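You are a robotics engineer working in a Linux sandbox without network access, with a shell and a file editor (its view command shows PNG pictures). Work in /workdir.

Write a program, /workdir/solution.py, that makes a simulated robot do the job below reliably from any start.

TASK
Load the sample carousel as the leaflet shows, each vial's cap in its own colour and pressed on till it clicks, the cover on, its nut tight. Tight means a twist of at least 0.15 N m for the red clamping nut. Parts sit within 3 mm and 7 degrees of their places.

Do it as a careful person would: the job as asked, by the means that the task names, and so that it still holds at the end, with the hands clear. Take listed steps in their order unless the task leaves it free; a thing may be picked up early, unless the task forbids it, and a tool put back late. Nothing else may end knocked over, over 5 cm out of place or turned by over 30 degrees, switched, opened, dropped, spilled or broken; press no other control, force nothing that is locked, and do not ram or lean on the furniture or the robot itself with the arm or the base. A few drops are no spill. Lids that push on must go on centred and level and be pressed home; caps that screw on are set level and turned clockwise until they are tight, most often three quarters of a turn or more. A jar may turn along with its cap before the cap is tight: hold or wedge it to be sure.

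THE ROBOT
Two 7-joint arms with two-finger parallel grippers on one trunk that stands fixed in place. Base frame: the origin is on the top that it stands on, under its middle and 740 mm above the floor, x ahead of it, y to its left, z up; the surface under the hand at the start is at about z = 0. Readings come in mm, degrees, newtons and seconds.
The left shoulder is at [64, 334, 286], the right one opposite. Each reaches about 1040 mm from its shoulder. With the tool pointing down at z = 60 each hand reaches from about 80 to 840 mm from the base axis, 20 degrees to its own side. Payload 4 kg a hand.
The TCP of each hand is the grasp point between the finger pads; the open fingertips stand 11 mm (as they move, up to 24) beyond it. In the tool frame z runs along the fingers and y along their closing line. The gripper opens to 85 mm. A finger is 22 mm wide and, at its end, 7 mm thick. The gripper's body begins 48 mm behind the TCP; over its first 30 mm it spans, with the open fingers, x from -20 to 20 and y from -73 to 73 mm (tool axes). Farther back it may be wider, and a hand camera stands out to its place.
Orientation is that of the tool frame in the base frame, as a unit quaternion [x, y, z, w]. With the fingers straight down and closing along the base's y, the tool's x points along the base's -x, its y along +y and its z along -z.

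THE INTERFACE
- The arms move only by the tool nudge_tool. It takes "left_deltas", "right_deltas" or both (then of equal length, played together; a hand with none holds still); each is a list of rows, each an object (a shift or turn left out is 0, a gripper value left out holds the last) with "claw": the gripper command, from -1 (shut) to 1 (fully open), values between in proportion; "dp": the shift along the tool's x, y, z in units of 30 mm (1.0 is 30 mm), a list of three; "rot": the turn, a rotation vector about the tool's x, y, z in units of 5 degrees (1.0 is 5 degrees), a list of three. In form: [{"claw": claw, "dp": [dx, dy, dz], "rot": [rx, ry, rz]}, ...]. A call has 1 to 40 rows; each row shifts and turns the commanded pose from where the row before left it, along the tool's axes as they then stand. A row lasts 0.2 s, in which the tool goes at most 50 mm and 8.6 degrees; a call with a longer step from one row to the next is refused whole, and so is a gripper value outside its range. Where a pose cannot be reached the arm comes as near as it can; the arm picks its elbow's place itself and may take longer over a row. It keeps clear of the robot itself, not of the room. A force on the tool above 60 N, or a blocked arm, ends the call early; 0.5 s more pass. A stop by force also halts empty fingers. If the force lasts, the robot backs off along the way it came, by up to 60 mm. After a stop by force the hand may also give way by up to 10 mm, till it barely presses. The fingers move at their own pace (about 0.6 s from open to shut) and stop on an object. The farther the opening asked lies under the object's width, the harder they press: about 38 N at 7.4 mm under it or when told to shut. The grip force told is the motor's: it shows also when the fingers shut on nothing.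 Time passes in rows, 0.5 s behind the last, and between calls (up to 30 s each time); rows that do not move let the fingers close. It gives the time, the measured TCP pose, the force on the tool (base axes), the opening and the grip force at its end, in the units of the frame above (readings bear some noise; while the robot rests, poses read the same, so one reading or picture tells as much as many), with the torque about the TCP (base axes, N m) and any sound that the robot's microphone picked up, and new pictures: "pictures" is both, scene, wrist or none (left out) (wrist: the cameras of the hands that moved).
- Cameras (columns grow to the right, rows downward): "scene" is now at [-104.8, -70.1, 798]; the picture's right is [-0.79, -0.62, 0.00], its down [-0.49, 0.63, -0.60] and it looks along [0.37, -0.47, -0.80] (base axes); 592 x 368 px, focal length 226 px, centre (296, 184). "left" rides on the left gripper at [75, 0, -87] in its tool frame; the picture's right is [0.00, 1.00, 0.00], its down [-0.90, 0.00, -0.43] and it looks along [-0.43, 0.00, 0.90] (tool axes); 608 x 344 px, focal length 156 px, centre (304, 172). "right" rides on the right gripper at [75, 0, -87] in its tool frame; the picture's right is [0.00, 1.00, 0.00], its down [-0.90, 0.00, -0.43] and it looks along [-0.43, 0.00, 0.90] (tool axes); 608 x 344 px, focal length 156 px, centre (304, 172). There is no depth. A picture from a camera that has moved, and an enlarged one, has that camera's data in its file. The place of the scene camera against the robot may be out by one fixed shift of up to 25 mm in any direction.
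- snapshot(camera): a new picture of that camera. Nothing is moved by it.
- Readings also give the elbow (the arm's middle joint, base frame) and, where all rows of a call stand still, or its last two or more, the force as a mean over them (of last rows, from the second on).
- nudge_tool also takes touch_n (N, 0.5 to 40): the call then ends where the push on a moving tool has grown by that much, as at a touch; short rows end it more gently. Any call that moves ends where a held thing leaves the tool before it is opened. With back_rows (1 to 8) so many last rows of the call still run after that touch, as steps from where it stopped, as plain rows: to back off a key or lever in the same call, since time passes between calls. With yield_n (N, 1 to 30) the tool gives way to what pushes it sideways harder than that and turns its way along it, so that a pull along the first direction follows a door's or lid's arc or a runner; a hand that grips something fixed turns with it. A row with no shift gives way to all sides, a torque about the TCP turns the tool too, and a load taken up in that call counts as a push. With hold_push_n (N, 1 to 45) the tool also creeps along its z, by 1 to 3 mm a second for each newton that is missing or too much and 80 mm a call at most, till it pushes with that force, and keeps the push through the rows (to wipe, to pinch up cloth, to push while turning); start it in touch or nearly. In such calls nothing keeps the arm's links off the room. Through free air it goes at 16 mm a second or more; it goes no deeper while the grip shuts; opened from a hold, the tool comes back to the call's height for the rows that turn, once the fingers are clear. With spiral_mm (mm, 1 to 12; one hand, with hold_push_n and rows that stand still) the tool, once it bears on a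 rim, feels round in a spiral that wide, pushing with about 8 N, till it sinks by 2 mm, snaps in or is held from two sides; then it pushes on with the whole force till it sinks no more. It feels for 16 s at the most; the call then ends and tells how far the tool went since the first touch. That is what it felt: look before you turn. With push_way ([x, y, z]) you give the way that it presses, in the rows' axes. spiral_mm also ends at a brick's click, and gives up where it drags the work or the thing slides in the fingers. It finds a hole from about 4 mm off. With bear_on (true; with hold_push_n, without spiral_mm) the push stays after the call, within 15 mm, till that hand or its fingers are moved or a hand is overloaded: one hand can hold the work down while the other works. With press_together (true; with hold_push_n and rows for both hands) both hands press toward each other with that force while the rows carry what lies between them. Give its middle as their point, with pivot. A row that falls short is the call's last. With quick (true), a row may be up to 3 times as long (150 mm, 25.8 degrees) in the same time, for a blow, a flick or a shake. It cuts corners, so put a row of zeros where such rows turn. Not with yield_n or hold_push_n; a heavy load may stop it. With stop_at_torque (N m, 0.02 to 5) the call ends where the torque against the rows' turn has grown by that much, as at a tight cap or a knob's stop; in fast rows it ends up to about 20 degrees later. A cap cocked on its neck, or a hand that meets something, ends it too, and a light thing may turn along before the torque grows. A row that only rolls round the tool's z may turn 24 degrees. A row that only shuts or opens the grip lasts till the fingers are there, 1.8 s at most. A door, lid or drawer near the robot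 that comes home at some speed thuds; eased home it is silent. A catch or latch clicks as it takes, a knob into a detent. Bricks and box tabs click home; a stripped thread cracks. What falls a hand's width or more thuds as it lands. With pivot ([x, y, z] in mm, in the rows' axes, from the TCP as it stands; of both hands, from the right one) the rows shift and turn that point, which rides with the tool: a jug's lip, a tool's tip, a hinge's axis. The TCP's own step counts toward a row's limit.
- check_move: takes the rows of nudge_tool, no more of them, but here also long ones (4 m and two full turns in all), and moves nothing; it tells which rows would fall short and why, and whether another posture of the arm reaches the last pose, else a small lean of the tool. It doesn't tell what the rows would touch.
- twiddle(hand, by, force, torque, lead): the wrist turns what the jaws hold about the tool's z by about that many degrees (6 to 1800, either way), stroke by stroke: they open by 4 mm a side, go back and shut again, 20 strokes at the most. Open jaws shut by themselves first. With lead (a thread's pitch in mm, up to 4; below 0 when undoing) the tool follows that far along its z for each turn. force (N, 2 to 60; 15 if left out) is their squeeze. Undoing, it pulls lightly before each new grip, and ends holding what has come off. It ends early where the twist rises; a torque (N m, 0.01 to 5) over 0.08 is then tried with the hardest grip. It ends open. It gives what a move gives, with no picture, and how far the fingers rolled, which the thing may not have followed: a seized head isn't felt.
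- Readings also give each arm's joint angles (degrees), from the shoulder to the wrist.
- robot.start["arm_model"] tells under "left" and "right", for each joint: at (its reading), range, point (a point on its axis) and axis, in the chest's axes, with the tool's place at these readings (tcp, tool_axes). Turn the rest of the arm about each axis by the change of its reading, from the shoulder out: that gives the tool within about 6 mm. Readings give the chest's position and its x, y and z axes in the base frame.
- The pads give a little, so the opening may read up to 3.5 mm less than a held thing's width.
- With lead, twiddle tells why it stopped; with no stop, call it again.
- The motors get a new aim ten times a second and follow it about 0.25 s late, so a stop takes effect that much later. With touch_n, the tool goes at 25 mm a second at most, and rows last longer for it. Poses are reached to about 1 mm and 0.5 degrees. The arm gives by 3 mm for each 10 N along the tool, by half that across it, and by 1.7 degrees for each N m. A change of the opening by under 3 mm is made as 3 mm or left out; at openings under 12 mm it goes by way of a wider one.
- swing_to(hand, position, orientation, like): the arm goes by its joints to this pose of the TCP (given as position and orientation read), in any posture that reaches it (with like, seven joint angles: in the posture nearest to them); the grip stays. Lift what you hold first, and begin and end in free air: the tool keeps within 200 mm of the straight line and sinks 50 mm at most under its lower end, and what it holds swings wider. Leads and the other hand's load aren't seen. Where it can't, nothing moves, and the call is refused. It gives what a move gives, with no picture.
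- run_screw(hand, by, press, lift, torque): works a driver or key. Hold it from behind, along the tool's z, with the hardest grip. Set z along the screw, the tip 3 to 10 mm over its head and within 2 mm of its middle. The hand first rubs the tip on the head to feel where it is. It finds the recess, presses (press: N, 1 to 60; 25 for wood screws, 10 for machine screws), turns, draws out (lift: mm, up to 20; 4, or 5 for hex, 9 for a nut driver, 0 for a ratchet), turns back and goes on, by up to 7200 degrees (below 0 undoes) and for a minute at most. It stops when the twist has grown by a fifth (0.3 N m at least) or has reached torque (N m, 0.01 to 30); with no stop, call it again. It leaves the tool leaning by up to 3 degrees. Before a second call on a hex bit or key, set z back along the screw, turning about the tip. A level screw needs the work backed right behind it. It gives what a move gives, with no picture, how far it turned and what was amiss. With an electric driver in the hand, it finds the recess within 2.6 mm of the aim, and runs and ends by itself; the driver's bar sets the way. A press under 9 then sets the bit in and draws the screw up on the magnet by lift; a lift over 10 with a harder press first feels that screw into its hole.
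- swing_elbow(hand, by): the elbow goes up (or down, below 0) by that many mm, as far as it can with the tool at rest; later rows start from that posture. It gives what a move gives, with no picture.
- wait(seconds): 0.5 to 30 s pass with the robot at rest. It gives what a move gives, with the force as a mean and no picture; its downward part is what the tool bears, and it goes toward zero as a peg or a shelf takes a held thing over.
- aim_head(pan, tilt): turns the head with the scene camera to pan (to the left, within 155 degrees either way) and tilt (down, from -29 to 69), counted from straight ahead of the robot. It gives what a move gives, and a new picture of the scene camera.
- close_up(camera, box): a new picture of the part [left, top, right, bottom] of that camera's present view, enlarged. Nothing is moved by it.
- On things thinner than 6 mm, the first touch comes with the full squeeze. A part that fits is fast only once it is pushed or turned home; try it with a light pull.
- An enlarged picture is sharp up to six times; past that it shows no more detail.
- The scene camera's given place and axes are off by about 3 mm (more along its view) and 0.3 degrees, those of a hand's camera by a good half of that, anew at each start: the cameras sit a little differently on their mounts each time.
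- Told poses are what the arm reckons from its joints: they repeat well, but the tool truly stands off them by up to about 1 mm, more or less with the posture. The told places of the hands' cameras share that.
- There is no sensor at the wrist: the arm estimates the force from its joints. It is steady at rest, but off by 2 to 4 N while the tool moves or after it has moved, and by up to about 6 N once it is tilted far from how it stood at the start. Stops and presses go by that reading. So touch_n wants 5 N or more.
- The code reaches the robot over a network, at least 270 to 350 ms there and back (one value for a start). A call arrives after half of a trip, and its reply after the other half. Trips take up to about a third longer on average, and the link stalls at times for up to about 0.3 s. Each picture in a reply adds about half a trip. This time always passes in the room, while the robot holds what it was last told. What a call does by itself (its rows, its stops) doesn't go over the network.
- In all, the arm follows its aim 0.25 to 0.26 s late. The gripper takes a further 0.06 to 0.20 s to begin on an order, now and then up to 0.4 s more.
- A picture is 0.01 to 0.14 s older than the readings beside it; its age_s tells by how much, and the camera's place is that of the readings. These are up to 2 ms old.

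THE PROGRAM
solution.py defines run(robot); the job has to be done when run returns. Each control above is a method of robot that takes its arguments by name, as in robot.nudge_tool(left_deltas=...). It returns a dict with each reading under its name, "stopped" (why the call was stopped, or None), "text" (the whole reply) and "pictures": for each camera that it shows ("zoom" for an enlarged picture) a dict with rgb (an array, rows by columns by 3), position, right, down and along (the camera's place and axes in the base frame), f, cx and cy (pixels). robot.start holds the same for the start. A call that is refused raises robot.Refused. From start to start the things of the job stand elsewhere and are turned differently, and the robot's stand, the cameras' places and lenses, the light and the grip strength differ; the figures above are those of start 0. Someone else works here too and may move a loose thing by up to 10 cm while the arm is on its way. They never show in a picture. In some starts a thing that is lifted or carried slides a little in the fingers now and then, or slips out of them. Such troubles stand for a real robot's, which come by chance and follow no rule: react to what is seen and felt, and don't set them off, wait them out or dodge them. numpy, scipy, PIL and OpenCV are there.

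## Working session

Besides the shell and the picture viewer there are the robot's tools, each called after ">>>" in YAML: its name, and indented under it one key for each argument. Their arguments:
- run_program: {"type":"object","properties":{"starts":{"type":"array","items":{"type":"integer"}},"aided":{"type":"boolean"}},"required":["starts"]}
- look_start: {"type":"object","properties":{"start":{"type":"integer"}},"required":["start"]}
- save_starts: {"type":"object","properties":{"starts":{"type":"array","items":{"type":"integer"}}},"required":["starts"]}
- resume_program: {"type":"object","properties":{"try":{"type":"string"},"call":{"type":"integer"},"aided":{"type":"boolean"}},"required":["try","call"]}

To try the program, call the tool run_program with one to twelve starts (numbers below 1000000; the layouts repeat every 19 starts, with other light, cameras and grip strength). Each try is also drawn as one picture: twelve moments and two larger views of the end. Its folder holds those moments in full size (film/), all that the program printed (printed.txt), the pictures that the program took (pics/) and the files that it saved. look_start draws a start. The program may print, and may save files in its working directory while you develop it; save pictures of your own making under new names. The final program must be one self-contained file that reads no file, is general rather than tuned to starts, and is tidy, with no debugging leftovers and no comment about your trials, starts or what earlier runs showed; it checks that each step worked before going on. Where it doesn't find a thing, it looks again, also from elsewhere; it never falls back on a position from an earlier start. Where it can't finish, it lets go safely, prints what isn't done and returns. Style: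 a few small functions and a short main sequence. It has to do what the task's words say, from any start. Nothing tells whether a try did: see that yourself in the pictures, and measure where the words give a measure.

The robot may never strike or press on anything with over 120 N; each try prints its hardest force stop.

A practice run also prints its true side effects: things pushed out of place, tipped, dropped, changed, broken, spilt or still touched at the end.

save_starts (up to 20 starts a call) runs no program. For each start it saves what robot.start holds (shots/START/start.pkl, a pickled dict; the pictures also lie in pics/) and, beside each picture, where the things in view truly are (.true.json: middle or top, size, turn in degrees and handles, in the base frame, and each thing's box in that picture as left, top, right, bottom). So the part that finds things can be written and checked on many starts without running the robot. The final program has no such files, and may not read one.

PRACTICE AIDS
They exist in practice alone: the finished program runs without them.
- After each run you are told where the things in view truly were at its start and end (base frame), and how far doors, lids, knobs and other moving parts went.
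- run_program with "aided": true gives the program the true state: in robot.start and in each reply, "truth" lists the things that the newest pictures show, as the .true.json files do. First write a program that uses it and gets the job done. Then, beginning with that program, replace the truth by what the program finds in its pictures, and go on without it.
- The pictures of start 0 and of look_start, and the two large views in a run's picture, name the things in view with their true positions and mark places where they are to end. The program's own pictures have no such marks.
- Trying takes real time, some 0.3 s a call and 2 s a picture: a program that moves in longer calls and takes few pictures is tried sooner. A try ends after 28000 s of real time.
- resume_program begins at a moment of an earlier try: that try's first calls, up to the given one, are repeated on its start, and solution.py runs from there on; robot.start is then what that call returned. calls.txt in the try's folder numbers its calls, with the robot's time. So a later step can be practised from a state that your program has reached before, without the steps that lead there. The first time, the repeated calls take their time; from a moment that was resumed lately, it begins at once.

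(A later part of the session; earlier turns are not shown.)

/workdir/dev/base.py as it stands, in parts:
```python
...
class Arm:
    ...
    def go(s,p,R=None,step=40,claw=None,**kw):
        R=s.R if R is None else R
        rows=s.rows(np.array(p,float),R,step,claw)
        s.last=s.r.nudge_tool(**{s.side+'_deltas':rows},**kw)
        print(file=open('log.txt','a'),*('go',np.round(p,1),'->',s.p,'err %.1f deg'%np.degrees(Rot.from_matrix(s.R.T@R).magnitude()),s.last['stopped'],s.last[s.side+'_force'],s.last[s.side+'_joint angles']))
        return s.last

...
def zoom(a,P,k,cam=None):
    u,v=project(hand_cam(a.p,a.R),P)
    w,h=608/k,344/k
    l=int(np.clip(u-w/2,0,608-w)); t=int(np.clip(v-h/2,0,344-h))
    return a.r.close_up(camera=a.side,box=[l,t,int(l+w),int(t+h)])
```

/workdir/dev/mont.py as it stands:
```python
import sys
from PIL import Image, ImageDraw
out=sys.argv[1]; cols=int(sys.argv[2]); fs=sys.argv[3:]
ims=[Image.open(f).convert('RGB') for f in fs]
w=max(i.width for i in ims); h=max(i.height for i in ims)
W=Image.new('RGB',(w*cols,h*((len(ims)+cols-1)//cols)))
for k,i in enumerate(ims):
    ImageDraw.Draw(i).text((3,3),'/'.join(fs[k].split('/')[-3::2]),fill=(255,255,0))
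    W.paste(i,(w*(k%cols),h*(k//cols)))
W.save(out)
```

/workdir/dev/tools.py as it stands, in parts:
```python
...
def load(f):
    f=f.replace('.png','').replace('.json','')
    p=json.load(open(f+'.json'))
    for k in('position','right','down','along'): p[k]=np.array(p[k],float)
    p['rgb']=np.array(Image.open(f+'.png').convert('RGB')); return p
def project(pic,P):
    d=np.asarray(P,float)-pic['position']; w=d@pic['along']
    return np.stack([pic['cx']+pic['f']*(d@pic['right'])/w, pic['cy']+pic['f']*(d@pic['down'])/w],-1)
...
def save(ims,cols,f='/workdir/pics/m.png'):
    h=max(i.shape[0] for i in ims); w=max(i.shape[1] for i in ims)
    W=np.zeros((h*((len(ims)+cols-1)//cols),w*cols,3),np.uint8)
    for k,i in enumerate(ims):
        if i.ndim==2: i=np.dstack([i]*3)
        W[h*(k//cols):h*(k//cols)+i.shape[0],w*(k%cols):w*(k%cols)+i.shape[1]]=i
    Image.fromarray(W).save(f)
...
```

```bash
cd /workdir; cat runs/014_start0/log.txt | cut -c1-260;  python3 dev/mont.py pics/m.png 3 runs/013_start0/pics/*_zoom.png runs/014_start0/pics/*_zoom.png
```

```text
go [ 499.8 -632.5  125. ] -> [ 500.2 -632.5  104.9] err 78.8 deg None [0.8, -0.1, -0.4] [1.9, 84.4, 108.1, 86.1, -84.9, 107.7, -175.2]
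go [ 499.8 -632.5  115. ] -> [ 500.  -632.5  105. ] err 78.8 deg None [0.3, 0.1, -0.4] [1.8, 84.2, 107.9, 86.1, -84.9, 107.8, -175.1]
go [ 499.8 -632.5  115. ] -> [ 499.9 -632.5  104.9] err 78.8 deg None [0.3, 0.0, -0.4] [1.8, 84.2, 107.9, 86.1, -84.9, 107.8, -175.1]
grip {'right_mean force': [0.47, 0.15, -0.15]} [0.04, 0.21, -0.05] [ 500.  -632.4  104.9] 33.6 -175.1
0 {'right hand out of reach, approached as far as the arm can': 'row 1 (row 1: joint 7 at its end (1 is at the shoulder); short by 0.0 mm and 5.0 degrees)'} [0.02, 0.2, 0.24] [ 500.  -632.4  104.9] 33.6 -175.2
1 {'right hand out of reach, approached as far as the arm can': 'row 1 (row 1: joint 7 at its end (1 is at the shoulder); short by 0.0 mm and 5.0 degrees)'} [0.04, 0.14, 0.04] [ 499.9 -632.4  104.9] 33.6 -175.4
2 {'right hand out of reach, approached as far as the arm can': 'row 1 (row 1: joint 7 at its end (1 is at the shoulder); short by 0.0 mm and 5.0 degrees)'} [0.05, 0.17, 0.04] [ 500.  -632.4  104.9] 33.6 -175.4
3 {'right hand out of reach, approached as far as the arm can': 'row 1 (row 1: joint 7 at its end (1 is at the shoulder); short by 0.0 mm and 5.0 degrees)'} [0.04, 0.15, 0.04] [ 500.  -632.4  104.9] 33.6 -175.4
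4 {'right hand out of reach, approached as far as the arm can': 'row 1 (row 1: joint 7 at its end (1 is at the shoulder); short by 0.0 mm and 5.0 degrees)'} [0.05, 0.16, 0.04] [ 500.  -632.4  104.9] 33.6 -175.4
5 {'right hand out of reach, approached as far as the arm can': 'row 1 (row 1: joint 7 at its end (1 is at the shoulder); short by 0.0 mm and 5.0 degrees)'} [0.06, 0.16, 0.01] [ 500.  -632.4  104.9] 33.6 -175.4
```

View /workdir/pics/m.png

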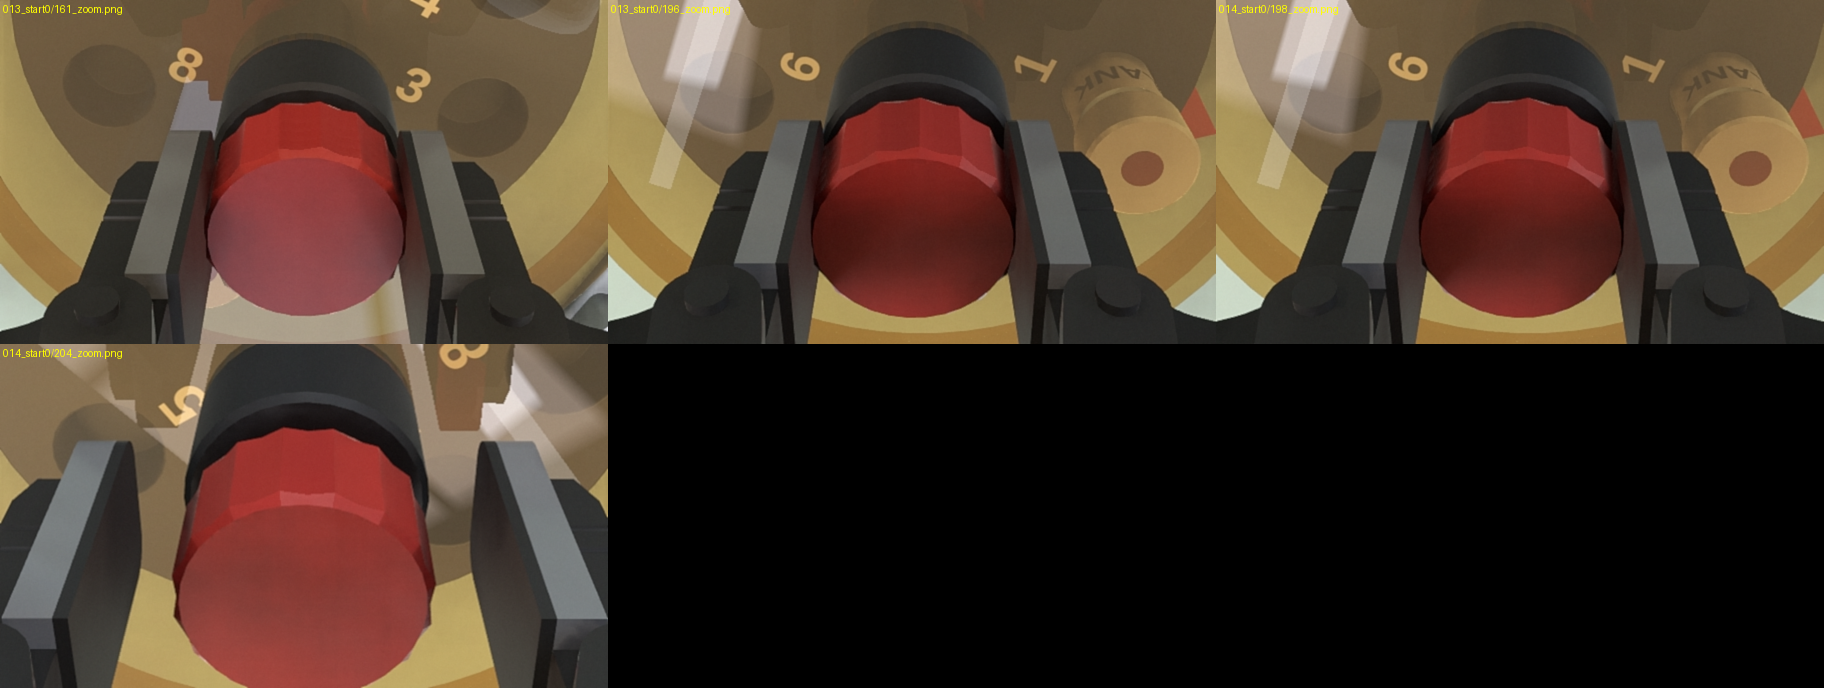

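```bash
cd /workdir; cp dev/base.py solution.py; cat >> solution.py <<'E'
def log(*a): print(*a,file=open('log.txt','a'))
def run(robot):
    a=Arm(robot)
    def txt(n=''): log(n,{k:v for k,v in a.last.items() if k not in robot.start and k!='truth' and 'allow' not in k and k!='stopped' and 'left' not in k},a.last['right_ft_torque'],a.p,a.last['right_gripper_width'],a.last['right_joint angles'][-1])
    def tr(name):
        r=robot.snapshot(camera='right'); log('  TRUE',[(t['centre'],t['tilt'],t['yaw']) for t in r['truth'] if t['name'] in name])
    def n(rows,**kw): a.last=robot.nudge_tool(right_deltas=rows,**kw)
    a.last=robot.wait(seconds=.5)
    C=np.array([499.8,-632.5,0])
    for k in range(5):
        n([{'claw':.1}]); n([{'dp':[0,0,-.4]}]); n([{'rot':[0,0,-4]}]*(10 if k==0 else 6)); R=a.R;  a.go(C+[0,0,120],R); a.go(C+[0,0,114],R); a.go(C+[0,0,114],R); zoom(a,C+[0,0,90],6); n([{'claw':-1}]); txt('grip')
        for i in range(6):
            n([{'rot':[0,0,1]}]*4+[{},{}],hold_push_n=12); txt(i)
        tr(['sample carousel','carousel cover'])
    n([{'claw':.1}]);zoom(a,C+[0,0,90],6)
E
```

```text
(no output)
```

>>> resume_program:
  try: "013_start0"
  call: 162
  aided: true

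```text
start 0: the program ran to its end; ended at 505 s after 78 calls; force stops 0; side effects: none; picture: runs/015_start0/film.png
truly, at the start (base frame, mm): sample carousel middle [504.0, -626.0, 50.0], turned 150.0 degrees; white vial middle [377.0, -419.0, 30.0], turned -45.0 degrees; blue vial middle [351.0, -285.0, 24.0], turned 137.0 degrees; blue vial middle [408.0, -450.0, 30.0], turned -45.0 degrees; orange vial middle [346.0, -388.0, 30.0], turned -45.0 degrees; green vial middle [472.0, -449.0, 30.0], turned -45.0 degrees; orange vial middle [249.0, -393.0, 24.0], turned 33.0 degrees; orange vial middle [441.0, -418.0, 30.0], turned -45.0 degrees; carousel cover middle [700.0, -765.0, 23.0], turned 123.0 degrees; white snap cap middle [374.0, -484.0, 12.0], turned 135.0 degrees; blue snap cap middle [259.0, -481.0, 6.0], turned -140.0 degrees; blue snap cap middle [327.0, -346.0, 6.0], turned -160.0 degrees; orange snap cap middle [312.0, -540.0, 6.0], turned 5.0 degrees; green snap cap middle [372.0, -553.0, 12.0], turned 90.0 degrees; orange snap cap middle [300.0, -443.0, 12.0], turned -23.0 degrees; orange snap cap middle [405.0, -515.0, 12.0], turned 135.0 degrees
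truly, at the end (base frame, mm): sample carousel middle [508.0, -634.0, 50.0], turned 47.0 degrees; white vial middle [543.0, -665.0, 31.0], turned -121.0 degrees; blue vial middle [351.0, -285.0, 24.0], turned 137.0 degrees; blue vial middle [408.0, -450.0, 30.0], turned -45.0 degrees; orange vial middle [345.0, -388.0, 30.0], turned -45.0 degrees; green vial middle [471.0, -449.0, 30.0], turned -45.0 degrees; orange vial middle [249.0, -393.0, 24.0], turned 33.0 degrees; orange vial middle [440.0, -418.0, 30.0], turned -45.0 degrees; carousel cover middle [505.0, -630.0, 69.0], turned 145.0 degrees; white snap cap middle [543.0, -665.0, 51.0], turned 60.0 degrees; blue snap cap middle [259.0, -481.0, 6.0], turned -140.0 degrees; blue snap cap middle [327.0, -346.0, 6.0], turned -160.0 degrees; orange snap cap middle [312.0, -540.0, 6.0], turned 5.0 degrees; green snap cap middle [372.0, -553.0, 12.0], turned 90.0 degrees; orange snap cap middle [300.0, -443.0, 12.0], turned -23.0 degrees; orange snap cap middle [405.0, -515.0, 12.0], turned 135.0 degrees
```

```bash
cd /workdir; grep -v '^go' runs/015_start0/log.txt | cut -c1-200
```

```text
grip {'right_mean force': [0.39, 0.32, -0.12]} [-0.14, -0.04, 0.16] [ 500.4 -632.6  113.3] 31.6 -4.3
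0 {'right_mean force': [-5.01, 0.14, 12.66]} [0.19, 0.24, 0.52] [ 500.3 -633.   113.1] 31.6 -20.8
1 {'right_mean force': [-1.49, -0.59, 10.85]} [-0.2, 0.06, 0.19] [ 501.2 -634.4  110.9] 31.6 -37.9
2 {'right_mean force': [-3.11, -2.35, 11.19]} [0.2, 0.14, 0.35] [ 500.4 -634.9  109.2] 31.6 -54.7
3 {'right_mean force': [-3.81, -0.77, 12.43]} [0.01, 0.23, 0.43] [ 499.7 -634.1  109.2] 31.6 -71.3
4 {'right_mean force': [-4.64, 0.52, 12.79]} [-0.01, 0.29, 0.33] [ 499.1 -634.4  108.6] 31.6 -87.5
5 {'right_mean force': [-6.33, 0.46, 12.5]} [-0.11, 0.43, 0.27] [ 497.8 -634.6  109.1] 31.2 -104.1
  TRUE [([505.0, -627.0, 50.0], 0, 130.0), ([501.0, -630.0, 69.0], 0, -131.0)]
grip {'right_mean force': [0.98, 2.49, 1.32]} [0.0, 0.17, 0.03] [ 500.5 -630.4  115.6] 31.6 -12.2
0 {'right_mean force': [-0.25, 2.33, 10.29]} [0.13, 0.18, 0.26] [ 501.1 -631.7  113.3] 31.6 -30.4
1 {'right_mean force': [-0.7, 2.55, 10.75]} [0.08, 0.12, 0.58] [ 501.8 -632.   110.7] 31.6 -48.2
2 {'right_mean force': [-1.4, 3.07, 11.22]} [0.22, 0.03, 0.4] [ 501.3 -631.2  109.2] 31.2 -66.0
3 {'right_mean force': [-1.22, 3.43, 11.88]} [-0.06, -0.08, 0.48] [ 501.8 -631.6  109.2] 31.6 -83.4
4 {'right_mean force': [1.27, 1.92, 9.98]} [-0.01, 0.26, 0.38] [ 502.3 -632.2  108.4] 32.0 -100.9
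5 {'right_mean force': [-0.06, -1.03, 12.64]} [0.19, 0.49, 0.52] [ 500.9 -635.2  109. ] 31.6 -117.3
  TRUE [([507.0, -631.0, 50.0], 0, 120.0), ([502.0, -633.0, 69.0], 0, -141.0)]
grip {'right_mean force': [-0.36, -0.26, -0.08]} [-0.04, 0.04, -0.16] [ 500.9 -633.4  115. ] 31.6 -11.0
0 {'right_mean force': [-1.1, -0.61, 11.16]} [0.09, 0.1, 0.28] [ 501.8 -632.9  112.8] 31.6 -29.5
1 {'right_mean force': [-0.63, -0.36, 11.62]} [-0.03, 0.04, 0.49] [ 501.6 -632.8  110. ] 31.6 -46.6
2 {'right_mean force': [-3.73, 4.26, 11.63]} [-0.13, -0.27, 0.29] [ 501.  -631.6  109.4] 31.2 -64.2
3 {'right_mean force': [-2.13, 2.51, 11.2]} [0.03, -0.09, 0.22] [ 502.3 -631.5  108.6] 31.6 -81.8
4 {'right_mean force': [-0.62, -0.31, 12.06]} [0.01, 0.09, 0.25] [ 502.4 -633.8  109. ] 31.2 -98.8
5 {'right_mean force': [-1.05, -1.0, 12.3]} [0.16, 0.29, 0.43] [ 501.  -634.9  108.5] 31.6 -115.3
  TRUE [([508.0, -631.0, 50.0], 0, 115.0), ([503.0, -632.0, 69.0], 0, -147.0)]
grip {'right_mean force': [0.24, 0.05, -0.31]} [0.4, 0.26, -0.2] [ 499.6 -632.2  114. ] 32.0 -10.6
0 {'right_mean force': [-2.38, 4.79, 9.98]} [-0.22, 0.04, 0.42] [ 500.1 -631.7  111.8] 31.6 -28.3
1 {'right_mean force': [-0.46, 3.1, 11.76]} [0.44, 0.09, 0.42] [ 500.6 -631.   109.2] 31.6 -46.0
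2 {'right_mean force': [-0.18, 5.48, 11.44]} [0.27, -0.23, 0.3] [ 501.5 -629.8  109.3] 31.6 -63.5
3 {'right_mean force': [1.88, 5.78, 11.84]} [-0.08, -0.11, 0.22] [ 502.8 -630.7  109. ] 31.6 -81.1
4 {'right_mean force': [-0.28, -1.87, 11.85]} [-0.12, -0.06, 0.48] [ 500.8 -635.8  108.6] 31.2 -97.8
5 {'right_mean force': [2.13, 0.55, 10.97]} [-0.18, 0.23, 0.26] [ 502.1 -634.4  108.6] 31.6 -114.5
  TRUE [([503.0, -644.0, 50.0], 0, 84.0), ([497.0, -643.0, 69.0], 0, -178.0)]
grip {'right_mean force': [0.82, -5.19, 2.3]} [0.05, 0.09, 0.03] [ 501.3 -631.5  114.5] 32.0 -11.9
0 {'right_mean force': [-2.17, -0.24, 10.61]} [-0.1, -0.01, 0.22] [ 501.9 -629.4  110.4] 31.6 -29.7
1 {'right_mean force': [-4.07, 0.9, 12.54]} [0.42, 0.09, 0.37] [ 501.6 -627.7  109.8] 31.2 -47.1
2 {'right_mean force': [-1.57, 1.65, 12.12]} [0.31, -0.12, 0.49] [ 502.4 -627.5  108.9] 32.0 -65.1
3 {'right_mean force': [-0.39, 4.41, 12.12]} [0.01, 0.21, 0.33] [ 504.  -626.   109.6] 31.2 -82.6
4 {'right_mean force': [3.53, 3.17, 11.66]} [-0.09, 0.18, 0.38] [ 504.5 -626.7  109.2] 31.6 -99.5
5 {'right_mean force': [2.44, 3.84, 11.84]} [-0.12, 0.08, 0.32] [ 505.9 -626.7  108.9] 31.6 -116.4
  TRUE [([508.0, -634.0, 50.0], 0, 47.0), ([505.0, -630.0, 69.0], 0, 145.0)]
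```

```bash
cd /workdir
ls runs/008_start0/pics/*zoom.png runs/007_start15/pics/*zoom.png; python3 dev/mont.py pics/m.png 3 runs/007_start15/pics/*zoom.png $(ls runs/008_start0/pics/*zoom.png | tail -6)
```

```text
runs/007_start15/pics/003_zoom.png
runs/007_start15/pics/004_zoom.png
runs/007_start15/pics/007_zoom.png
runs/007_start15/pics/008_zoom.png
runs/007_start15/pics/009_zoom.png
runs/007_start15/pics/011_zoom.png
runs/007_start15/pics/012_zoom.png
runs/007_start15/pics/015_zoom.png
runs/007_start15/pics/017_zoom.png
runs/007_start15/pics/025_zoom.png
runs/007_start15/pics/026_zoom.png
runs/007_start15/pics/029_zoom.png
runs/007_start15/pics/030_zoom.png
runs/008_start0/pics/004_zoom.png
runs/008_start0/pics/010_zoom.png
runs/008_start0/pics/015_zoom.png
runs/008_start0/pics/020_zoom.png
runs/008_start0/pics/038_zoom.png
runs/008_start0/pics/042_zoom.png
runs/008_start0/pics/046_zoom.png
runs/008_start0/pics/048_zoom.png
runs/008_start0/pics/050_zoom.png
runs/008_start0/pics/053_zoom.png
runs/008_start0/pics/057_zoom.png
runs/008_start0/pics/061_zoom.png
runs/008_start0/pics/065_zoom.png
runs/008_start0/pics/070_zoom.png
runs/008_start0/pics/071_zoom.png
runs/008_start0/pics/073_zoom.png
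runs/008_start0/pics/077_zoom.png
```

View /workdir/pics/m.png

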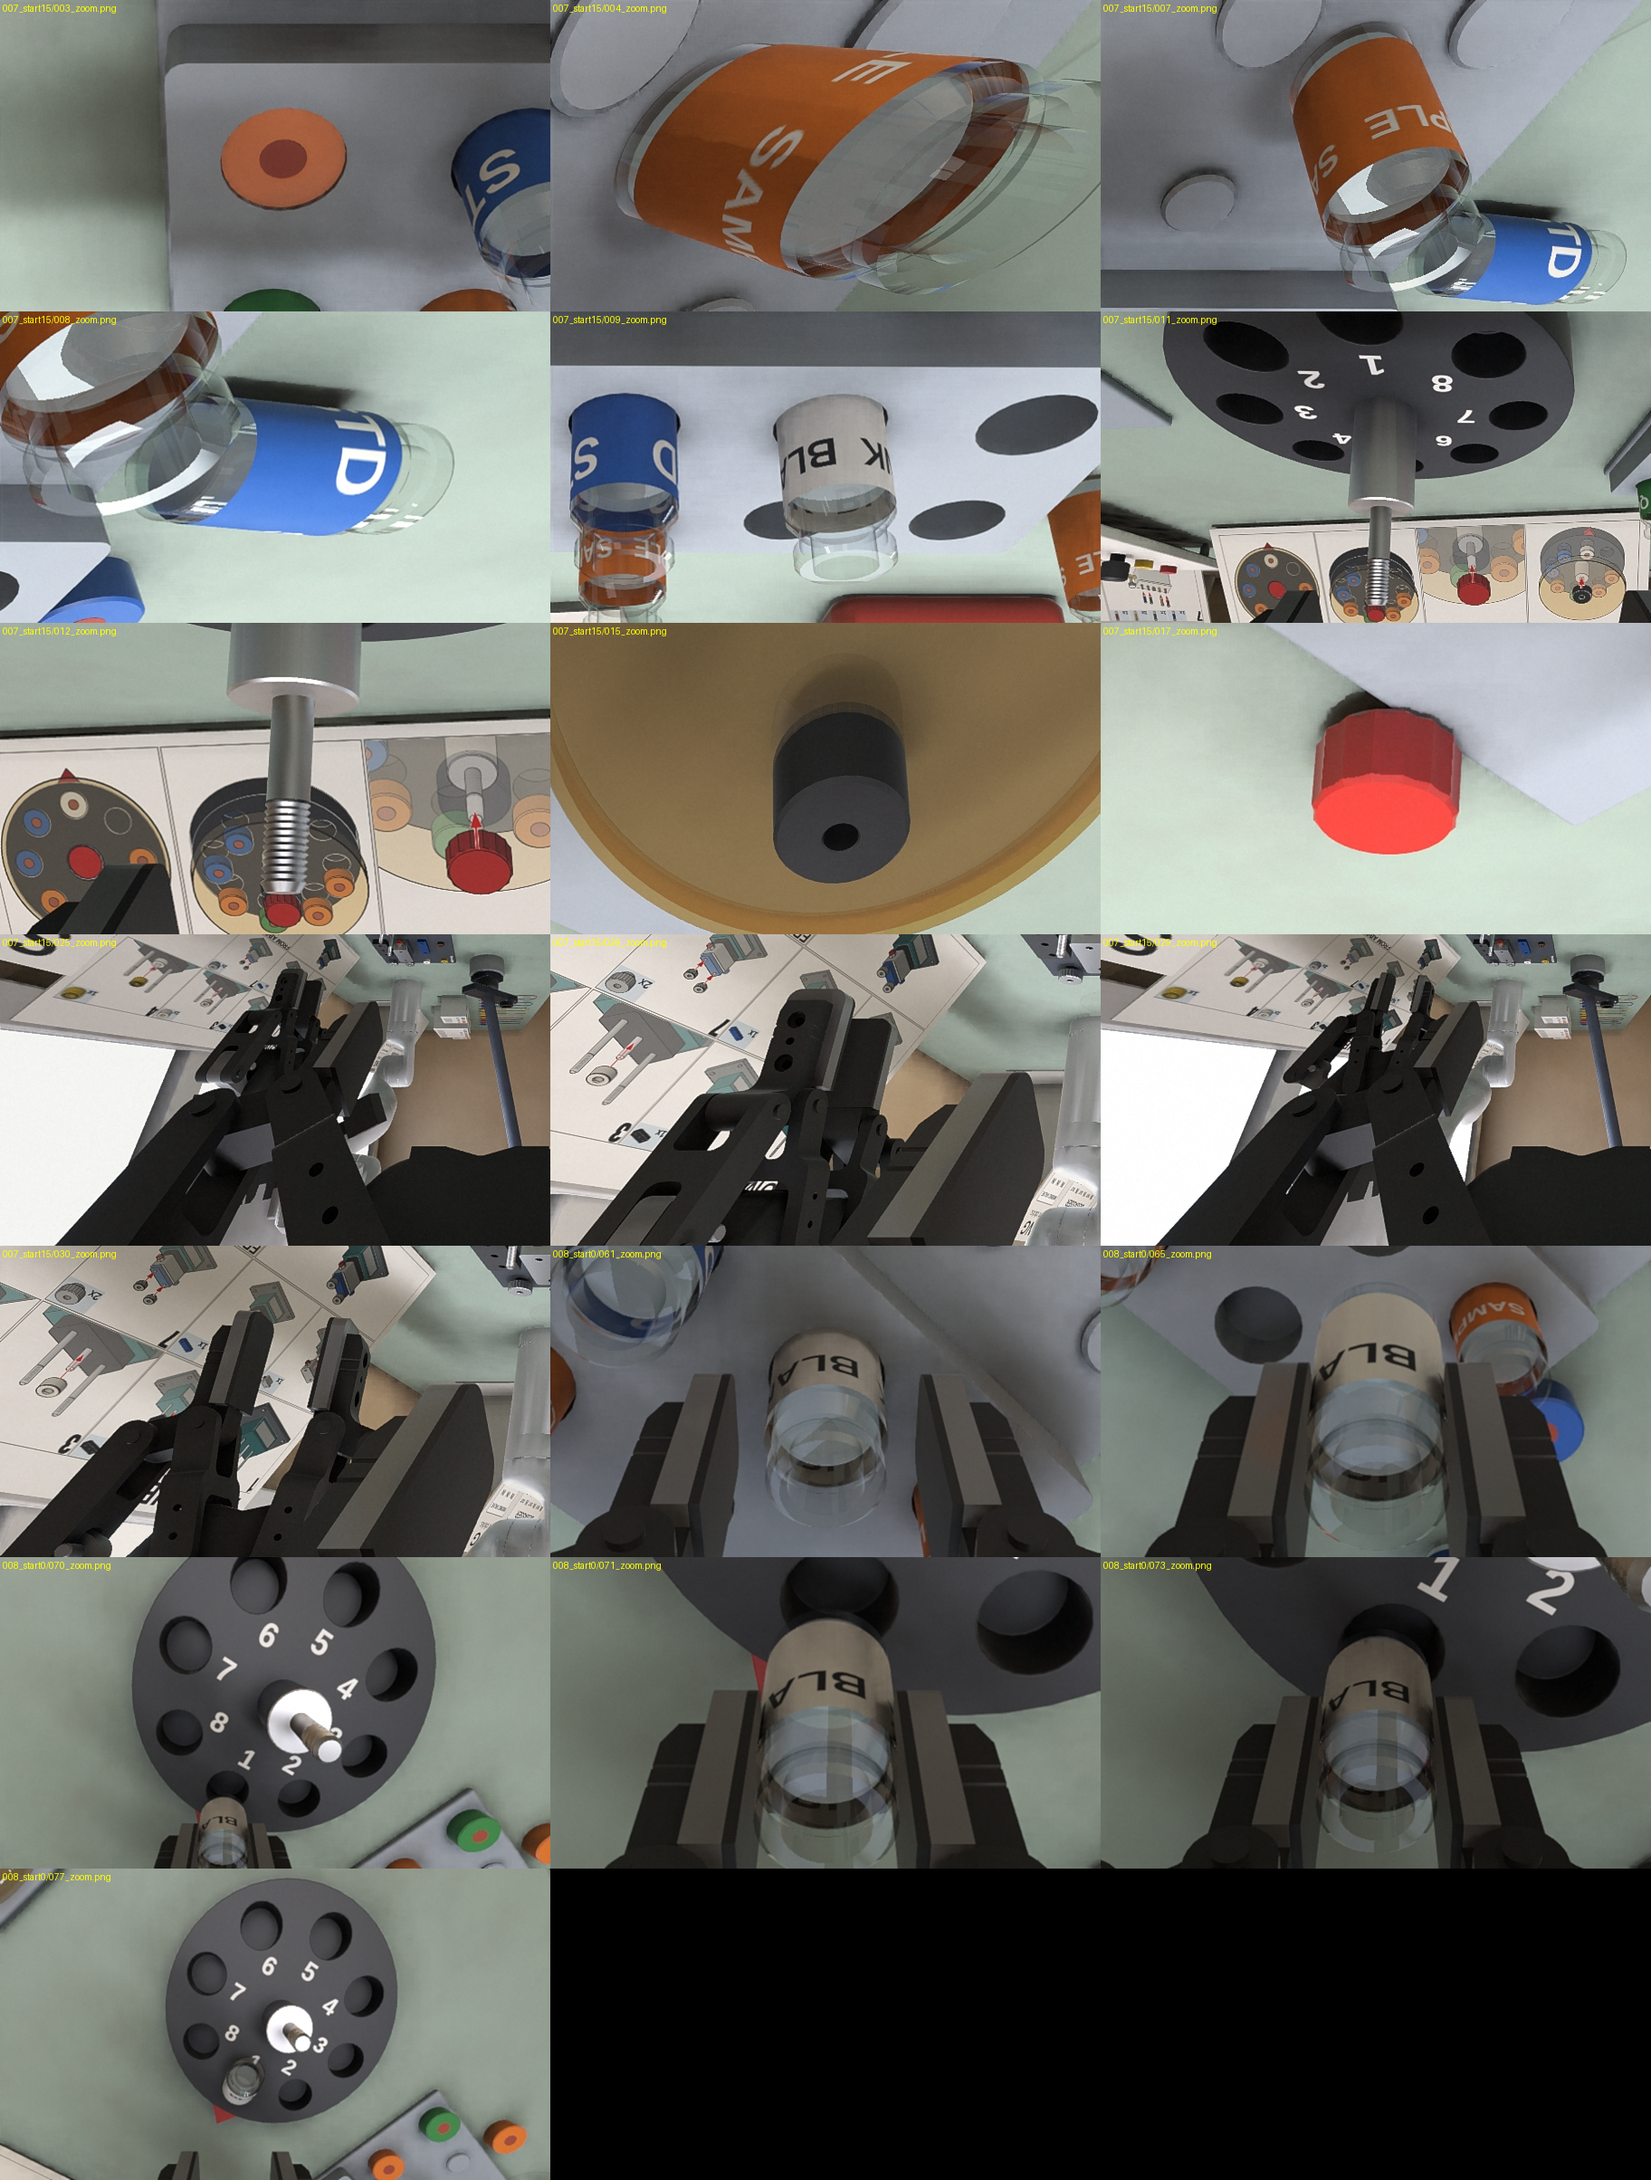

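```bash
cd /workdir; cat > /tmp/a.py <<'E'
import sys; sys.path.insert(0,'dev')
from tools import *
ims=[]
for s in [0,3,5,6,10,11,13,15,18,8]:
    d=f'runs/005_start{s}' if s<10 else f'runs/006_start{s}'
    p=load(sorted(glob.glob(d+'/pics/*right.png'))[1])
    X,Y=np.meshgrid(np.arange(900,0,-2.),np.arange(-50,-1000,-2.5)[:380],indexing='ij')
    X,Y=np.meshgrid(np.arange(900,0,-2.5),np.arange(-50,-1000,-2.5),indexing='ij')
    uv=project(p,np.stack([X,Y,0*X],-1)).astype(np.float32)-.5
    im=cv2.remap(p['rgb'],uv[...,0],uv[...,1],cv2.INTER_LINEAR)
    for k in range(0,900,100): im[int((900-k)/2.5)-1,::6]=(255,255,0); 
    for k in range(100,1000,100): im[::6,int((k-50)/2.5)]=(255,255,0)
    cv2.putText(im,str(s),(5,20),0,.7,(255,0,255),2); ims.append(im)
save(ims,5)
import pickle
print([min(t['foot_top_z'][0] for t in json.load(open(f'shots/{s}/pics/000_scene.true.json'))['things']) for s in range(19)])
for s in range(19):
    st=pickle.load(open(f'shots/{s}/start.pkl','rb')); print(s,st['right_position'],np.round(st['right_orientation'],2),st['right_joint angles'],st['left_position'],st['chest position'])
E
python3 /tmp/a.py
```

```text
[0.0, 0.0, 0.0, 0.0, -1.0, -4.0, -2.0, -2.0, 0.0, -1.0, -2.0, -4.0, -1.0, -2.0, -2.0, -2.0, 0.0, -3.0, -2.0]
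0 [418.7, -625.0, 320.7] [0. 1. 0. 0.] [-26.4, 21.7, 20.4, 77.8, -7.7, 81.8, -133.6] [376.1, -1.8, 255.1] [-0.2, -0.1, 285.9]
1 [509.7, -564.1, 255.5] [0. 1. 0. 0.] [-7.8, 31.2, 33.6, 78.0, -17.2, 75.8, -138.2] [451.2, -89.7, 272.9] [0.0, -0.1, 285.8]
2 [496.2, -565.5, 250.0] [0. 1. 0. 0.] [-10.2, 29.4, 29.8, 81.1, -14.8, 73.4, -139.0] [372.3, -53.2, 347.1] [-0.0, 0.1, 285.9]
3 [427.7, -449.8, 249.2] [0. 1. 0. 0.] [28.4, 21.4, 63.4, 102.8, -20.5, 68.6, -138.9] [374.7, -30.3, 273.3] [0.0, 0.0, 285.7]
4 [449.7, -602.8, 250.1] [-0.  1.  0.  0.] [-21.7, 25.7, 20.5, 85.2, -9.3, 70.7, -136.5] [537.3, -79.4, 303.8] [0.1, -0.0, 285.8]
5 [394.8, -487.4, 335.0] [0. 1. 0. 0.] [5.7, 8.8, 36.9, 93.2, -5.3, 79.8, -148.2] [375.1, -32.2, 250.7] [0.1, 0.1, 285.7]
6 [409.8, -436.3, 343.6] [0. 1. 0. 0.] [45.9, 21.7, 88.9, 93.2, -21.8, 86.6, -135.8] [539.8, -63.3, 320.4] [0.1, 0.0, 285.8]
7 [432.0, -454.7, 260.8] [0. 1. 0. 0.] [27.3, 21.1, 63.0, 100.5, -19.9, 70.6, -139.2] [369.7, -69.4, 356.8] [0.1, -0.1, 285.9]
8 [412.2, -629.7, 303.6] [ 0.  1.  0. -0.] [-33.6, 21.5, 10.4, 80.5, -3.8, 78.4, -136.1] [375.3, -27.0, 259.8] [0.1, -0.1, 286.0]
9 [481.6, -545.0, 294.7] [ 0.  1.  0. -0.] [-0.8, 26.4, 41.9, 80.2, -17.5, 80.1, -137.2] [460.0, -0.4, 357.6] [-0.1, 0.0, 285.7]
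10 [383.1, -566.6, 344.0] [0. 1. 0. 0.] [-19.5, 12.3, 21.5, 86.3, -4.5, 82.2, -138.8] [375.6, -23.5, 262.3] [-0.2, 0.0, 285.8]
11 [422.2, -622.7, 275.1] [0. 1. 0. 0.] [-29.9, 23.0, 13.7, 83.9, -5.5, 73.8, -135.9] [539.6, -66.0, 303.1] [0.0, 0.1, 285.9]
12 [212.1, -780.0, 291.7] [0. 1. 0. 0.] [-48.7, 25.7, 35.9, 80.2, -15.0, 78.9, -95.2] [376.1, -4.7, 348.9] [-0.1, -0.1, 285.7]
13 [366.4, -452.4, 348.9] [ 0.  1.  0. -0.] [-3.0, 2.2, 20.0, 96.6, -0.8, 81.3, -156.9] [451.4, -89.4, 293.6] [-0.0, -0.1, 285.9]
14 [473.1, -621.6, 271.8] [ 0.  1.  0. -0.] [-17.8, 29.8, 29.6, 76.1, -14.5, 77.9, -132.8] [453.1, -81.2, 281.4] [0.0, 0.0, 285.7]
15 [465.2, -520.8, 263.7] [-0.  1.  0. -0.] [1.7, 23.8, 39.7, 89.4, -15.6, 72.6, -139.6] [543.5, -0.7, 295.1] [-0.1, -0.1, 285.9]
16 [395.6, -578.4, 299.3] [0. 1. 0. 0.] [-22.5, 15.9, 18.9, 89.9, -5.3, 75.2, -138.0] [541.9, -41.2, 307.3] [0.1, -0.0, 285.8]
17 [524.7, -576.2, 250.7] [0. 1. 0. 0.] [-8.6, 34.3, 34.9, 74.2, -19.3, 77.3, -137.0] [375.9, -1.3, 268.3] [-0.1, 0.1, 285.8]
18 [210.7, -780.9, 284.9] [0. 1. 0. 0.] [-62.9, 23.9, 13.5, 80.5, -5.6, 76.3, -103.4] [376.3, -6.8, 259.8] [0.2, 0.1, 285.6]
```

View /workdir/pics/m.png

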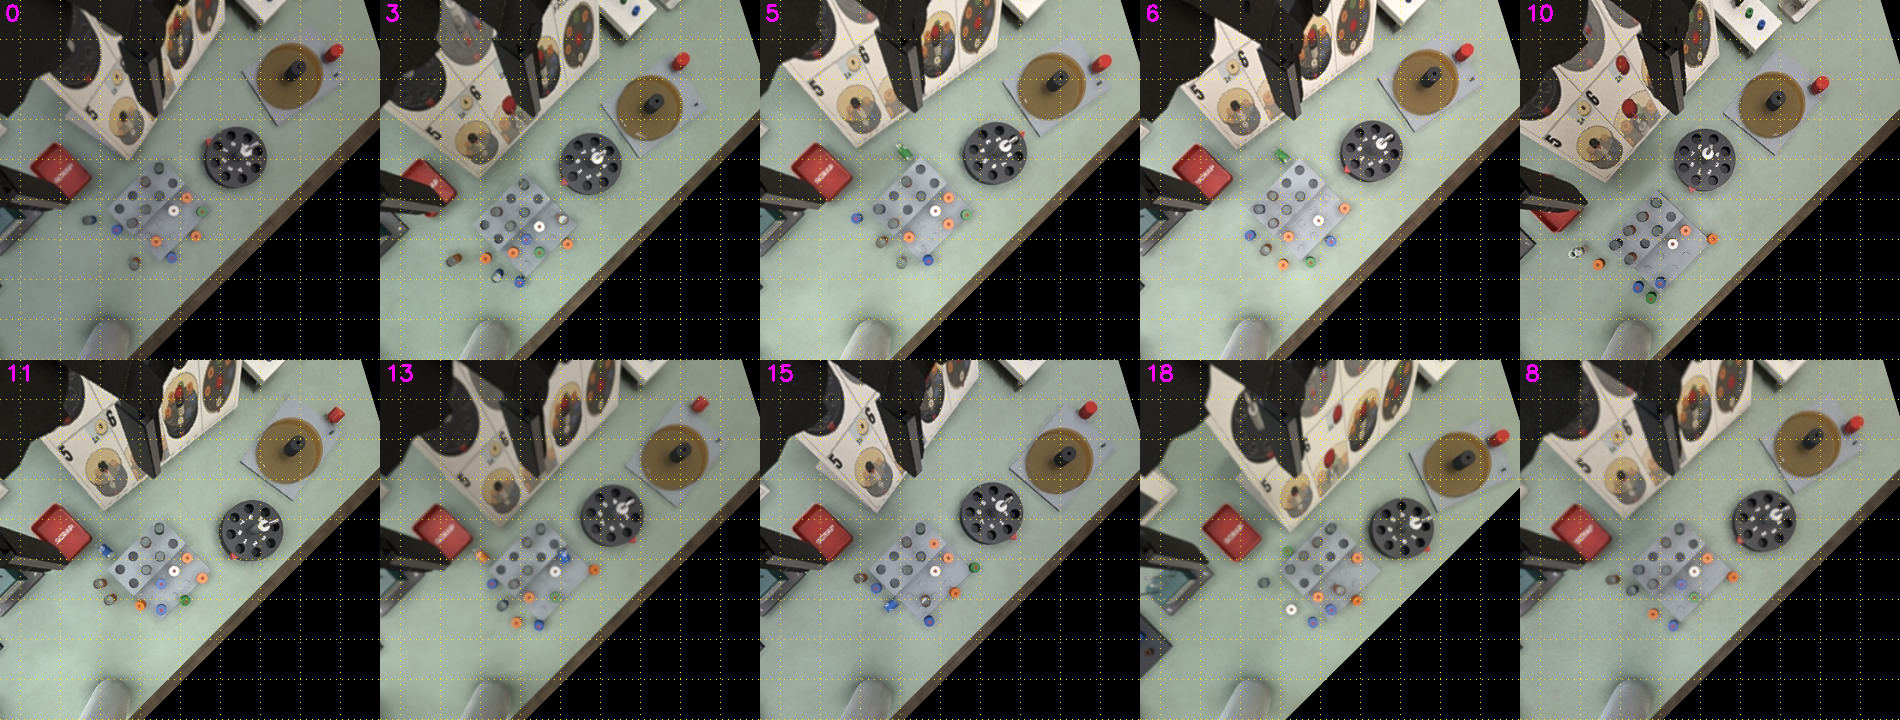

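```bash
cd /workdir; mkdir -p src; cat > src/a_base.py <<'E'
"""Loads the sample carousel with the right arm: vials, caps, cover and nut, in the leaflet's order.

Lengths are in mm. A pose is a 4 x 4 matrix; a part's pose has its origin in the middle of the
part's underside and its z along the part's axis.
"""
from dataclasses import dataclass, field, replace
from itertools import product

import cv2
import numpy as np
from scipy import ndimage
from scipy.optimize import least_squares
from scipy.spatial.transform import Rotation

# The leaflet: colours of holes 1 to 7, counter-clockwise from the red pointer.
COLOURS = ["white", "blue", "blue", "orange", "green", "orange", "orange"]

SHOULDER = np.array([58.0, -335.0, 286.0])
UP = np.array([0.0, 0.0, 1.0])
DOWNWARD = np.diag([-1.0, 1.0, -1.0, 1.0])
CAMERA = np.array([[0, -0.9026, -0.4305, 75], [1, 0, 0, 0], [0, -0.4305, 0.9026, -87.4], [0, 0, 0, 1]])


class Trouble(Exception):
    """A step that did not work."""


# ---------------------------------------------------------------- poses

def pose(shift=(0, 0, 0), turn=(0, 0, 0)):
    """The pose with this shift and this rotation vector (degrees)."""
    matrix = np.eye(4)
    matrix[:3, :3] = Rotation.from_rotvec(turn, degrees=True).as_matrix()
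    matrix[:3, 3] = shift
    return matrix


def spin(angle):
    return pose(turn=(0, 0, angle))


def raised(start, height):
    return pose((0, 0, height)) @ start


def apply(matrix, points):
    return np.asarray(points) @ matrix[:3, :3].T + matrix[:3, 3]


def toward(angle):
    """Level unit vectors at these bearings (degrees)."""
    angle = np.radians(angle)
    return np.stack([np.cos(angle), np.sin(angle), 0 * angle], -1)


def bearing(vector):
    return np.degrees(np.arctan2(vector[1], vector[0]))


def tilt(axis):
    """The angle between a unit vector and straight up."""
    return np.degrees(np.arccos(np.clip(axis[2], -1, 1)))


def tipping(axis):
    """The rotation vector that tips straight up onto this axis."""
    return toward(bearing(axis) + 90) * tilt(axis)


def distance(first, second):
    return np.linalg.norm(first[:3, 3] - second[:3, 3])


def wrist(tool):
    return apply(tool, (0, 0, -310)) - SHOULDER


def split(tool):
    """A tool pose as place, tipping and yaw; the yaw is counted within the range of the last joint."""
    lean = tipping(-tool[:3, 2])
    yaw = bearing((pose(turn=-lean) @ tool @ DOWNWARD)[:3, 0])
    outward = bearing(wrist(tool))
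    return np.array([*tool[:3, 3], *lean, outward + (yaw - outward) % 360])


def join(numbers):
    return pose(numbers[:3], numbers[3:6]) @ spin(numbers[6]) @ DOWNWARD


def twist(tool):
    """About how far the last joint stands from its middle."""
    return abs(split(tool)[6] - bearing(wrist(tool)) - 180)


def within_reach(tool):
    return 255 < np.linalg.norm(wrist(tool)) < 728 and twist(tool) < 150


# ---------------------------------------------------------------- the arm

class Arm:
    """The right arm. It keeps track of the commanded pose, to which the robot adds the rows."""

    def __init__(self, robot):
        self.robot = robot
        self.reply = robot.start
        self.aim = self.pose

    @property
    def pose(self):
        turn = Rotation.from_quat(self.reply["right_orientation"]).as_rotvec(degrees=True)
        return pose(self.reply["right_position"], turn)

    @property
    def opening(self):
        return self.reply["right_gripper_width"]

    def rows(self, goals, step, turn):
        rows, last = [], self.aim
        for goal in goals:
            first, way = split(last), split(goal) - split(last)
            count = int(max(np.linalg.norm(way[:3]) / step, np.hypot(np.linalg.norm(way[3:6]), way[6]) / turn)) + 1
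            for i in range(1, count + 1):
                here = join(first + way * i / count)
                change, last = np.linalg.inv(last) @ here, here
                rotation = Rotation.from_matrix(change[:3, :3]).as_rotvec(degrees=True)
                rows.append({"dp": (change[:3, 3] / 30).tolist(), "rot": (rotation / 5).tolist()})
            rows.append({})
        return rows[:-1]

    def play(self, rows, **options):
        for i in range(0, len(rows), 40):
            self.reply = self.robot.nudge_tool(right_deltas=rows[i:i + 40], **options)
            if self.reply["stopped"]:
                break

    def move(self, *goals, step=35, **options):
        """Goes through these poses and tells whether it arrived."""
        self.play(self.rows(goals, step, 8), **options)
        miss = split(self.pose) - split(goals[-1])
        arrived = not self.reply["stopped"] and np.linalg.norm(miss[:3]) < 2.2 and np.linalg.norm(miss[3:]) < 1.5
        self.aim = join(split(goals[-1]) + 0.25 * miss) if arrived else self.pose
        return arrived

    def can_reach(self, *goals):
        reply = self.robot.check_move(right_deltas=[row for row in self.rows(goals, 150, 25) if row])
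        return "right hand would fall short" not in reply

    def grip(self, width):
        self.play([{"claw": float(np.clip(width / 42.5 - 1, -1, 1))}])

    def picture(self, points=None):
        """A picture of the hand camera, enlarged to just hold these points."""
        if points is None:
            return self.robot.snapshot(camera="right")["pictures"]["right"]
        seen = apply(np.linalg.inv(self.pose @ CAMERA), points)
        pixels = np.clip(155.8 * seen[:, :2] / np.maximum(seen[:, 2:], 1) + (304, 172), 0, (608, 344))
        size = np.array([608, 344]) * max(*np.ptp(pixels, axis=0) / (608, 344), 1 / 6)
        corner = np.clip((pixels.min(0) + pixels.max(0) - size) / 2, 0, (608, 344) - size)
        box = np.round([*corner, *(corner + size)]).astype(int).tolist()
        return self.robot.close_up(camera="right", box=box)["pictures"]["zoom"]


def ring(centre, radius, count=24):
    return np.asarray(centre) + radius * toward(np.arange(count) * 360 / count)


def lookouts(point, side, away, height):
    """Upright tool poses, the handiest first, whose camera sees the point from that side, clear of the fingers."""
    eye = np.array([*point[:2], height]) + away * toward(side)
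    tools = [pose(eye) @ spin(side + turn) @ DOWNWARD @ pose(-CAMERA[:3, 3]) for turn in (90, -90, 60, -60)]
    return sorted(filter(within_reach, tools), key=twist)
E
cat > dev/collect.py <<'E'

def log(*a): print(*a,file=open('log.txt','a'))
def run(robot):
    import pickle
    arm=Arm(robot); D={}
    T={}
    for t in robot.start['truth']: T.setdefault(t['name'],[]).append(t)
    def mv(*g,**k):
        ok=arm.move(*g,**k); m=split(arm.pose)-split(g[-1]); log('mv',ok,np.round(split(g[-1])[[0,1,2,6]]),np.round(m,2),arm.reply['stopped'],np.round(arm.reply['right_joint angles']))
    def keep(name,p):
        p=dict(p); p['tool']=arm.pose; D.setdefault(name,[]).append(p)
    robot.nudge_tool(left_deltas=[{'dp':[0,1,-.3]}]*5)
    mv(join([420,-560,300,0,0,0,135])); keep('wide',arm.picture())
    try: log(robot.close_up(camera='right',box=[200,50,400,250])['pictures']['zoom']['rgb'].shape)
    except Exception as e: log(e)
    C=np.array(T['sample carousel'][0]['centre']); C[2]=24
    for yaw in (20,110,200,290):
        mv(pose([*C[:2],170])@spin(yaw+bearing(C-SHOULDER)+25)@DOWNWARD@pose([-40,0,0])); keep('car',arm.picture(np.vstack([ring(C,92),[C+UP*80]])))
    M=np.mean([t['centre'] for n in T for t in T[n] if 'vial' in n or 'cap' in n],0); M[2]=15
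    mv(raised(arm.aim,100))
    for side in (-45,-135,135,45):
        L=[l for away in (190,160,130) for l in lookouts(M,side,away,330)]
        if not L: log('none',side); continue
        mv(L[0]); keep('survey',arm.picture(ring(M,200))); keep('wide',arm.picture())
    U=np.array(T['carousel cover'][0]['centre']) if 'carousel cover' in T else C+[190,-140,0]
    mv(join([*(U[:2]+[-90,60]),200,*tipping(-toward(-35)*.26+UP*.966),145])); keep('cover',arm.picture(ring(U+[20,-20,0],140)))
    mv(join([*(U[:2]+[-150,-30]),200,*tipping(-toward(-35)*.26+UP*.966),235])); keep('cover',arm.picture(ring(U+[20,-20,0],140)))
    mv(join([*C[:2],200,0,0,0,135]))
    arm.grip(36)
    P=[t for n in T for t in T[n] if 'vial' in n]; Q=[t for n in T for t in T[n] if 'cap' in n]
    P.sort(key=lambda t:-(t['tilt']+20*('white' in t['name']))); Q.sort(key=lambda t:-(t['tilt']+20*('white' in t['name'])))
    for t in P[:2]+Q[:3]:
        c=np.array(t['centre']); g=join([*c[:2],120,0,0,0,bearing(c-SHOULDER)+180])
        if not within_reach(g): continue
        mv(raised(g,50),g); keep('hover',dict(arm.picture(np.vstack([ring(c,30),ring(c+UP*20,20)])),thing=t)); mv(raised(g,50))
    D['truth']=robot.start['truth']; D['truth_end']=robot.snapshot(camera='scene')['truth']
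    pickle.dump(D,open('data.pkl','wb'))
E
cat src/a_base.py dev/collect.py > solution.py; python3 -c "import solution"
```

```text
(no output)
```

>>> run_program:
  starts: [19]
  aided: true

```text
start 19: the program ran to its end; ended at 75 s after 47 calls; force stops 0; side effects: none; picture: runs/016_start19/film.png
truly, at the start (base frame, mm): sample carousel middle [504.0, -626.0, 50.0], turned 150.0 degrees; white vial middle [377.0, -419.0, 30.0], turned -45.0 degrees; blue vial middle [351.0, -285.0, 24.0], turned 137.0 degrees; blue vial middle [408.0, -450.0, 30.0], turned -45.0 degrees; orange vial middle [346.0, -388.0, 30.0], turned -45.0 degrees; green vial middle [472.0, -449.0, 30.0], turned -45.0 degrees; orange vial middle [249.0, -393.0, 24.0], turned 33.0 degrees; orange vial middle [441.0, -418.0, 30.0], turned -45.0 degrees; carousel cover middle [700.0, -765.0, 23.0], turned 123.0 degrees; white snap cap middle [374.0, -484.0, 12.0], turned 135.0 degrees; blue snap cap middle [259.0, -481.0, 6.0], turned -140.0 degrees; blue snap cap middle [327.0, -346.0, 6.0], turned -160.0 degrees; orange snap cap middle [312.0, -540.0, 6.0], turned 5.0 degrees; green snap cap middle [372.0, -553.0, 12.0], turned 90.0 degrees; orange snap cap middle [300.0, -443.0, 12.0], turned -23.0 degrees; orange snap cap middle [405.0, -515.0, 12.0], turned 135.0 degrees
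truly, at the end (base frame, mm): sample carousel middle [504.0, -626.0, 50.0], turned 150.0 degrees; white vial middle [377.0, -419.0, 30.0], turned -45.0 degrees; blue vial middle [351.0, -285.0, 24.0], turned 137.0 degrees; blue vial middle [408.0, -450.0, 30.0], turned -45.0 degrees; orange vial middle [346.0, -388.0, 30.0], turned -45.0 degrees; green vial middle [472.0, -449.0, 30.0], turned -45.0 degrees; orange vial middle [249.0, -393.0, 24.0], turned 33.0 degrees; orange vial middle [441.0, -418.0, 30.0], turned -45.0 degrees; carousel cover middle [700.0, -765.0, 23.0], turned 123.0 degrees; white snap cap middle [374.0, -484.0, 12.0], turned 135.0 degrees; blue snap cap middle [259.0, -481.0, 6.0], turned -140.0 degrees; blue snap cap middle [327.0, -346.0, 6.0], turned -160.0 degrees; orange snap cap middle [312.0, -540.0, 6.0], turned 5.0 degrees; green snap cap middle [372.0, -553.0, 12.0], turned 90.0 degrees; orange snap cap middle [300.0, -443.0, 12.0], turned -23.0 degrees; orange snap cap middle [405.0, -515.0, 12.0], turned 135.0 degrees
```

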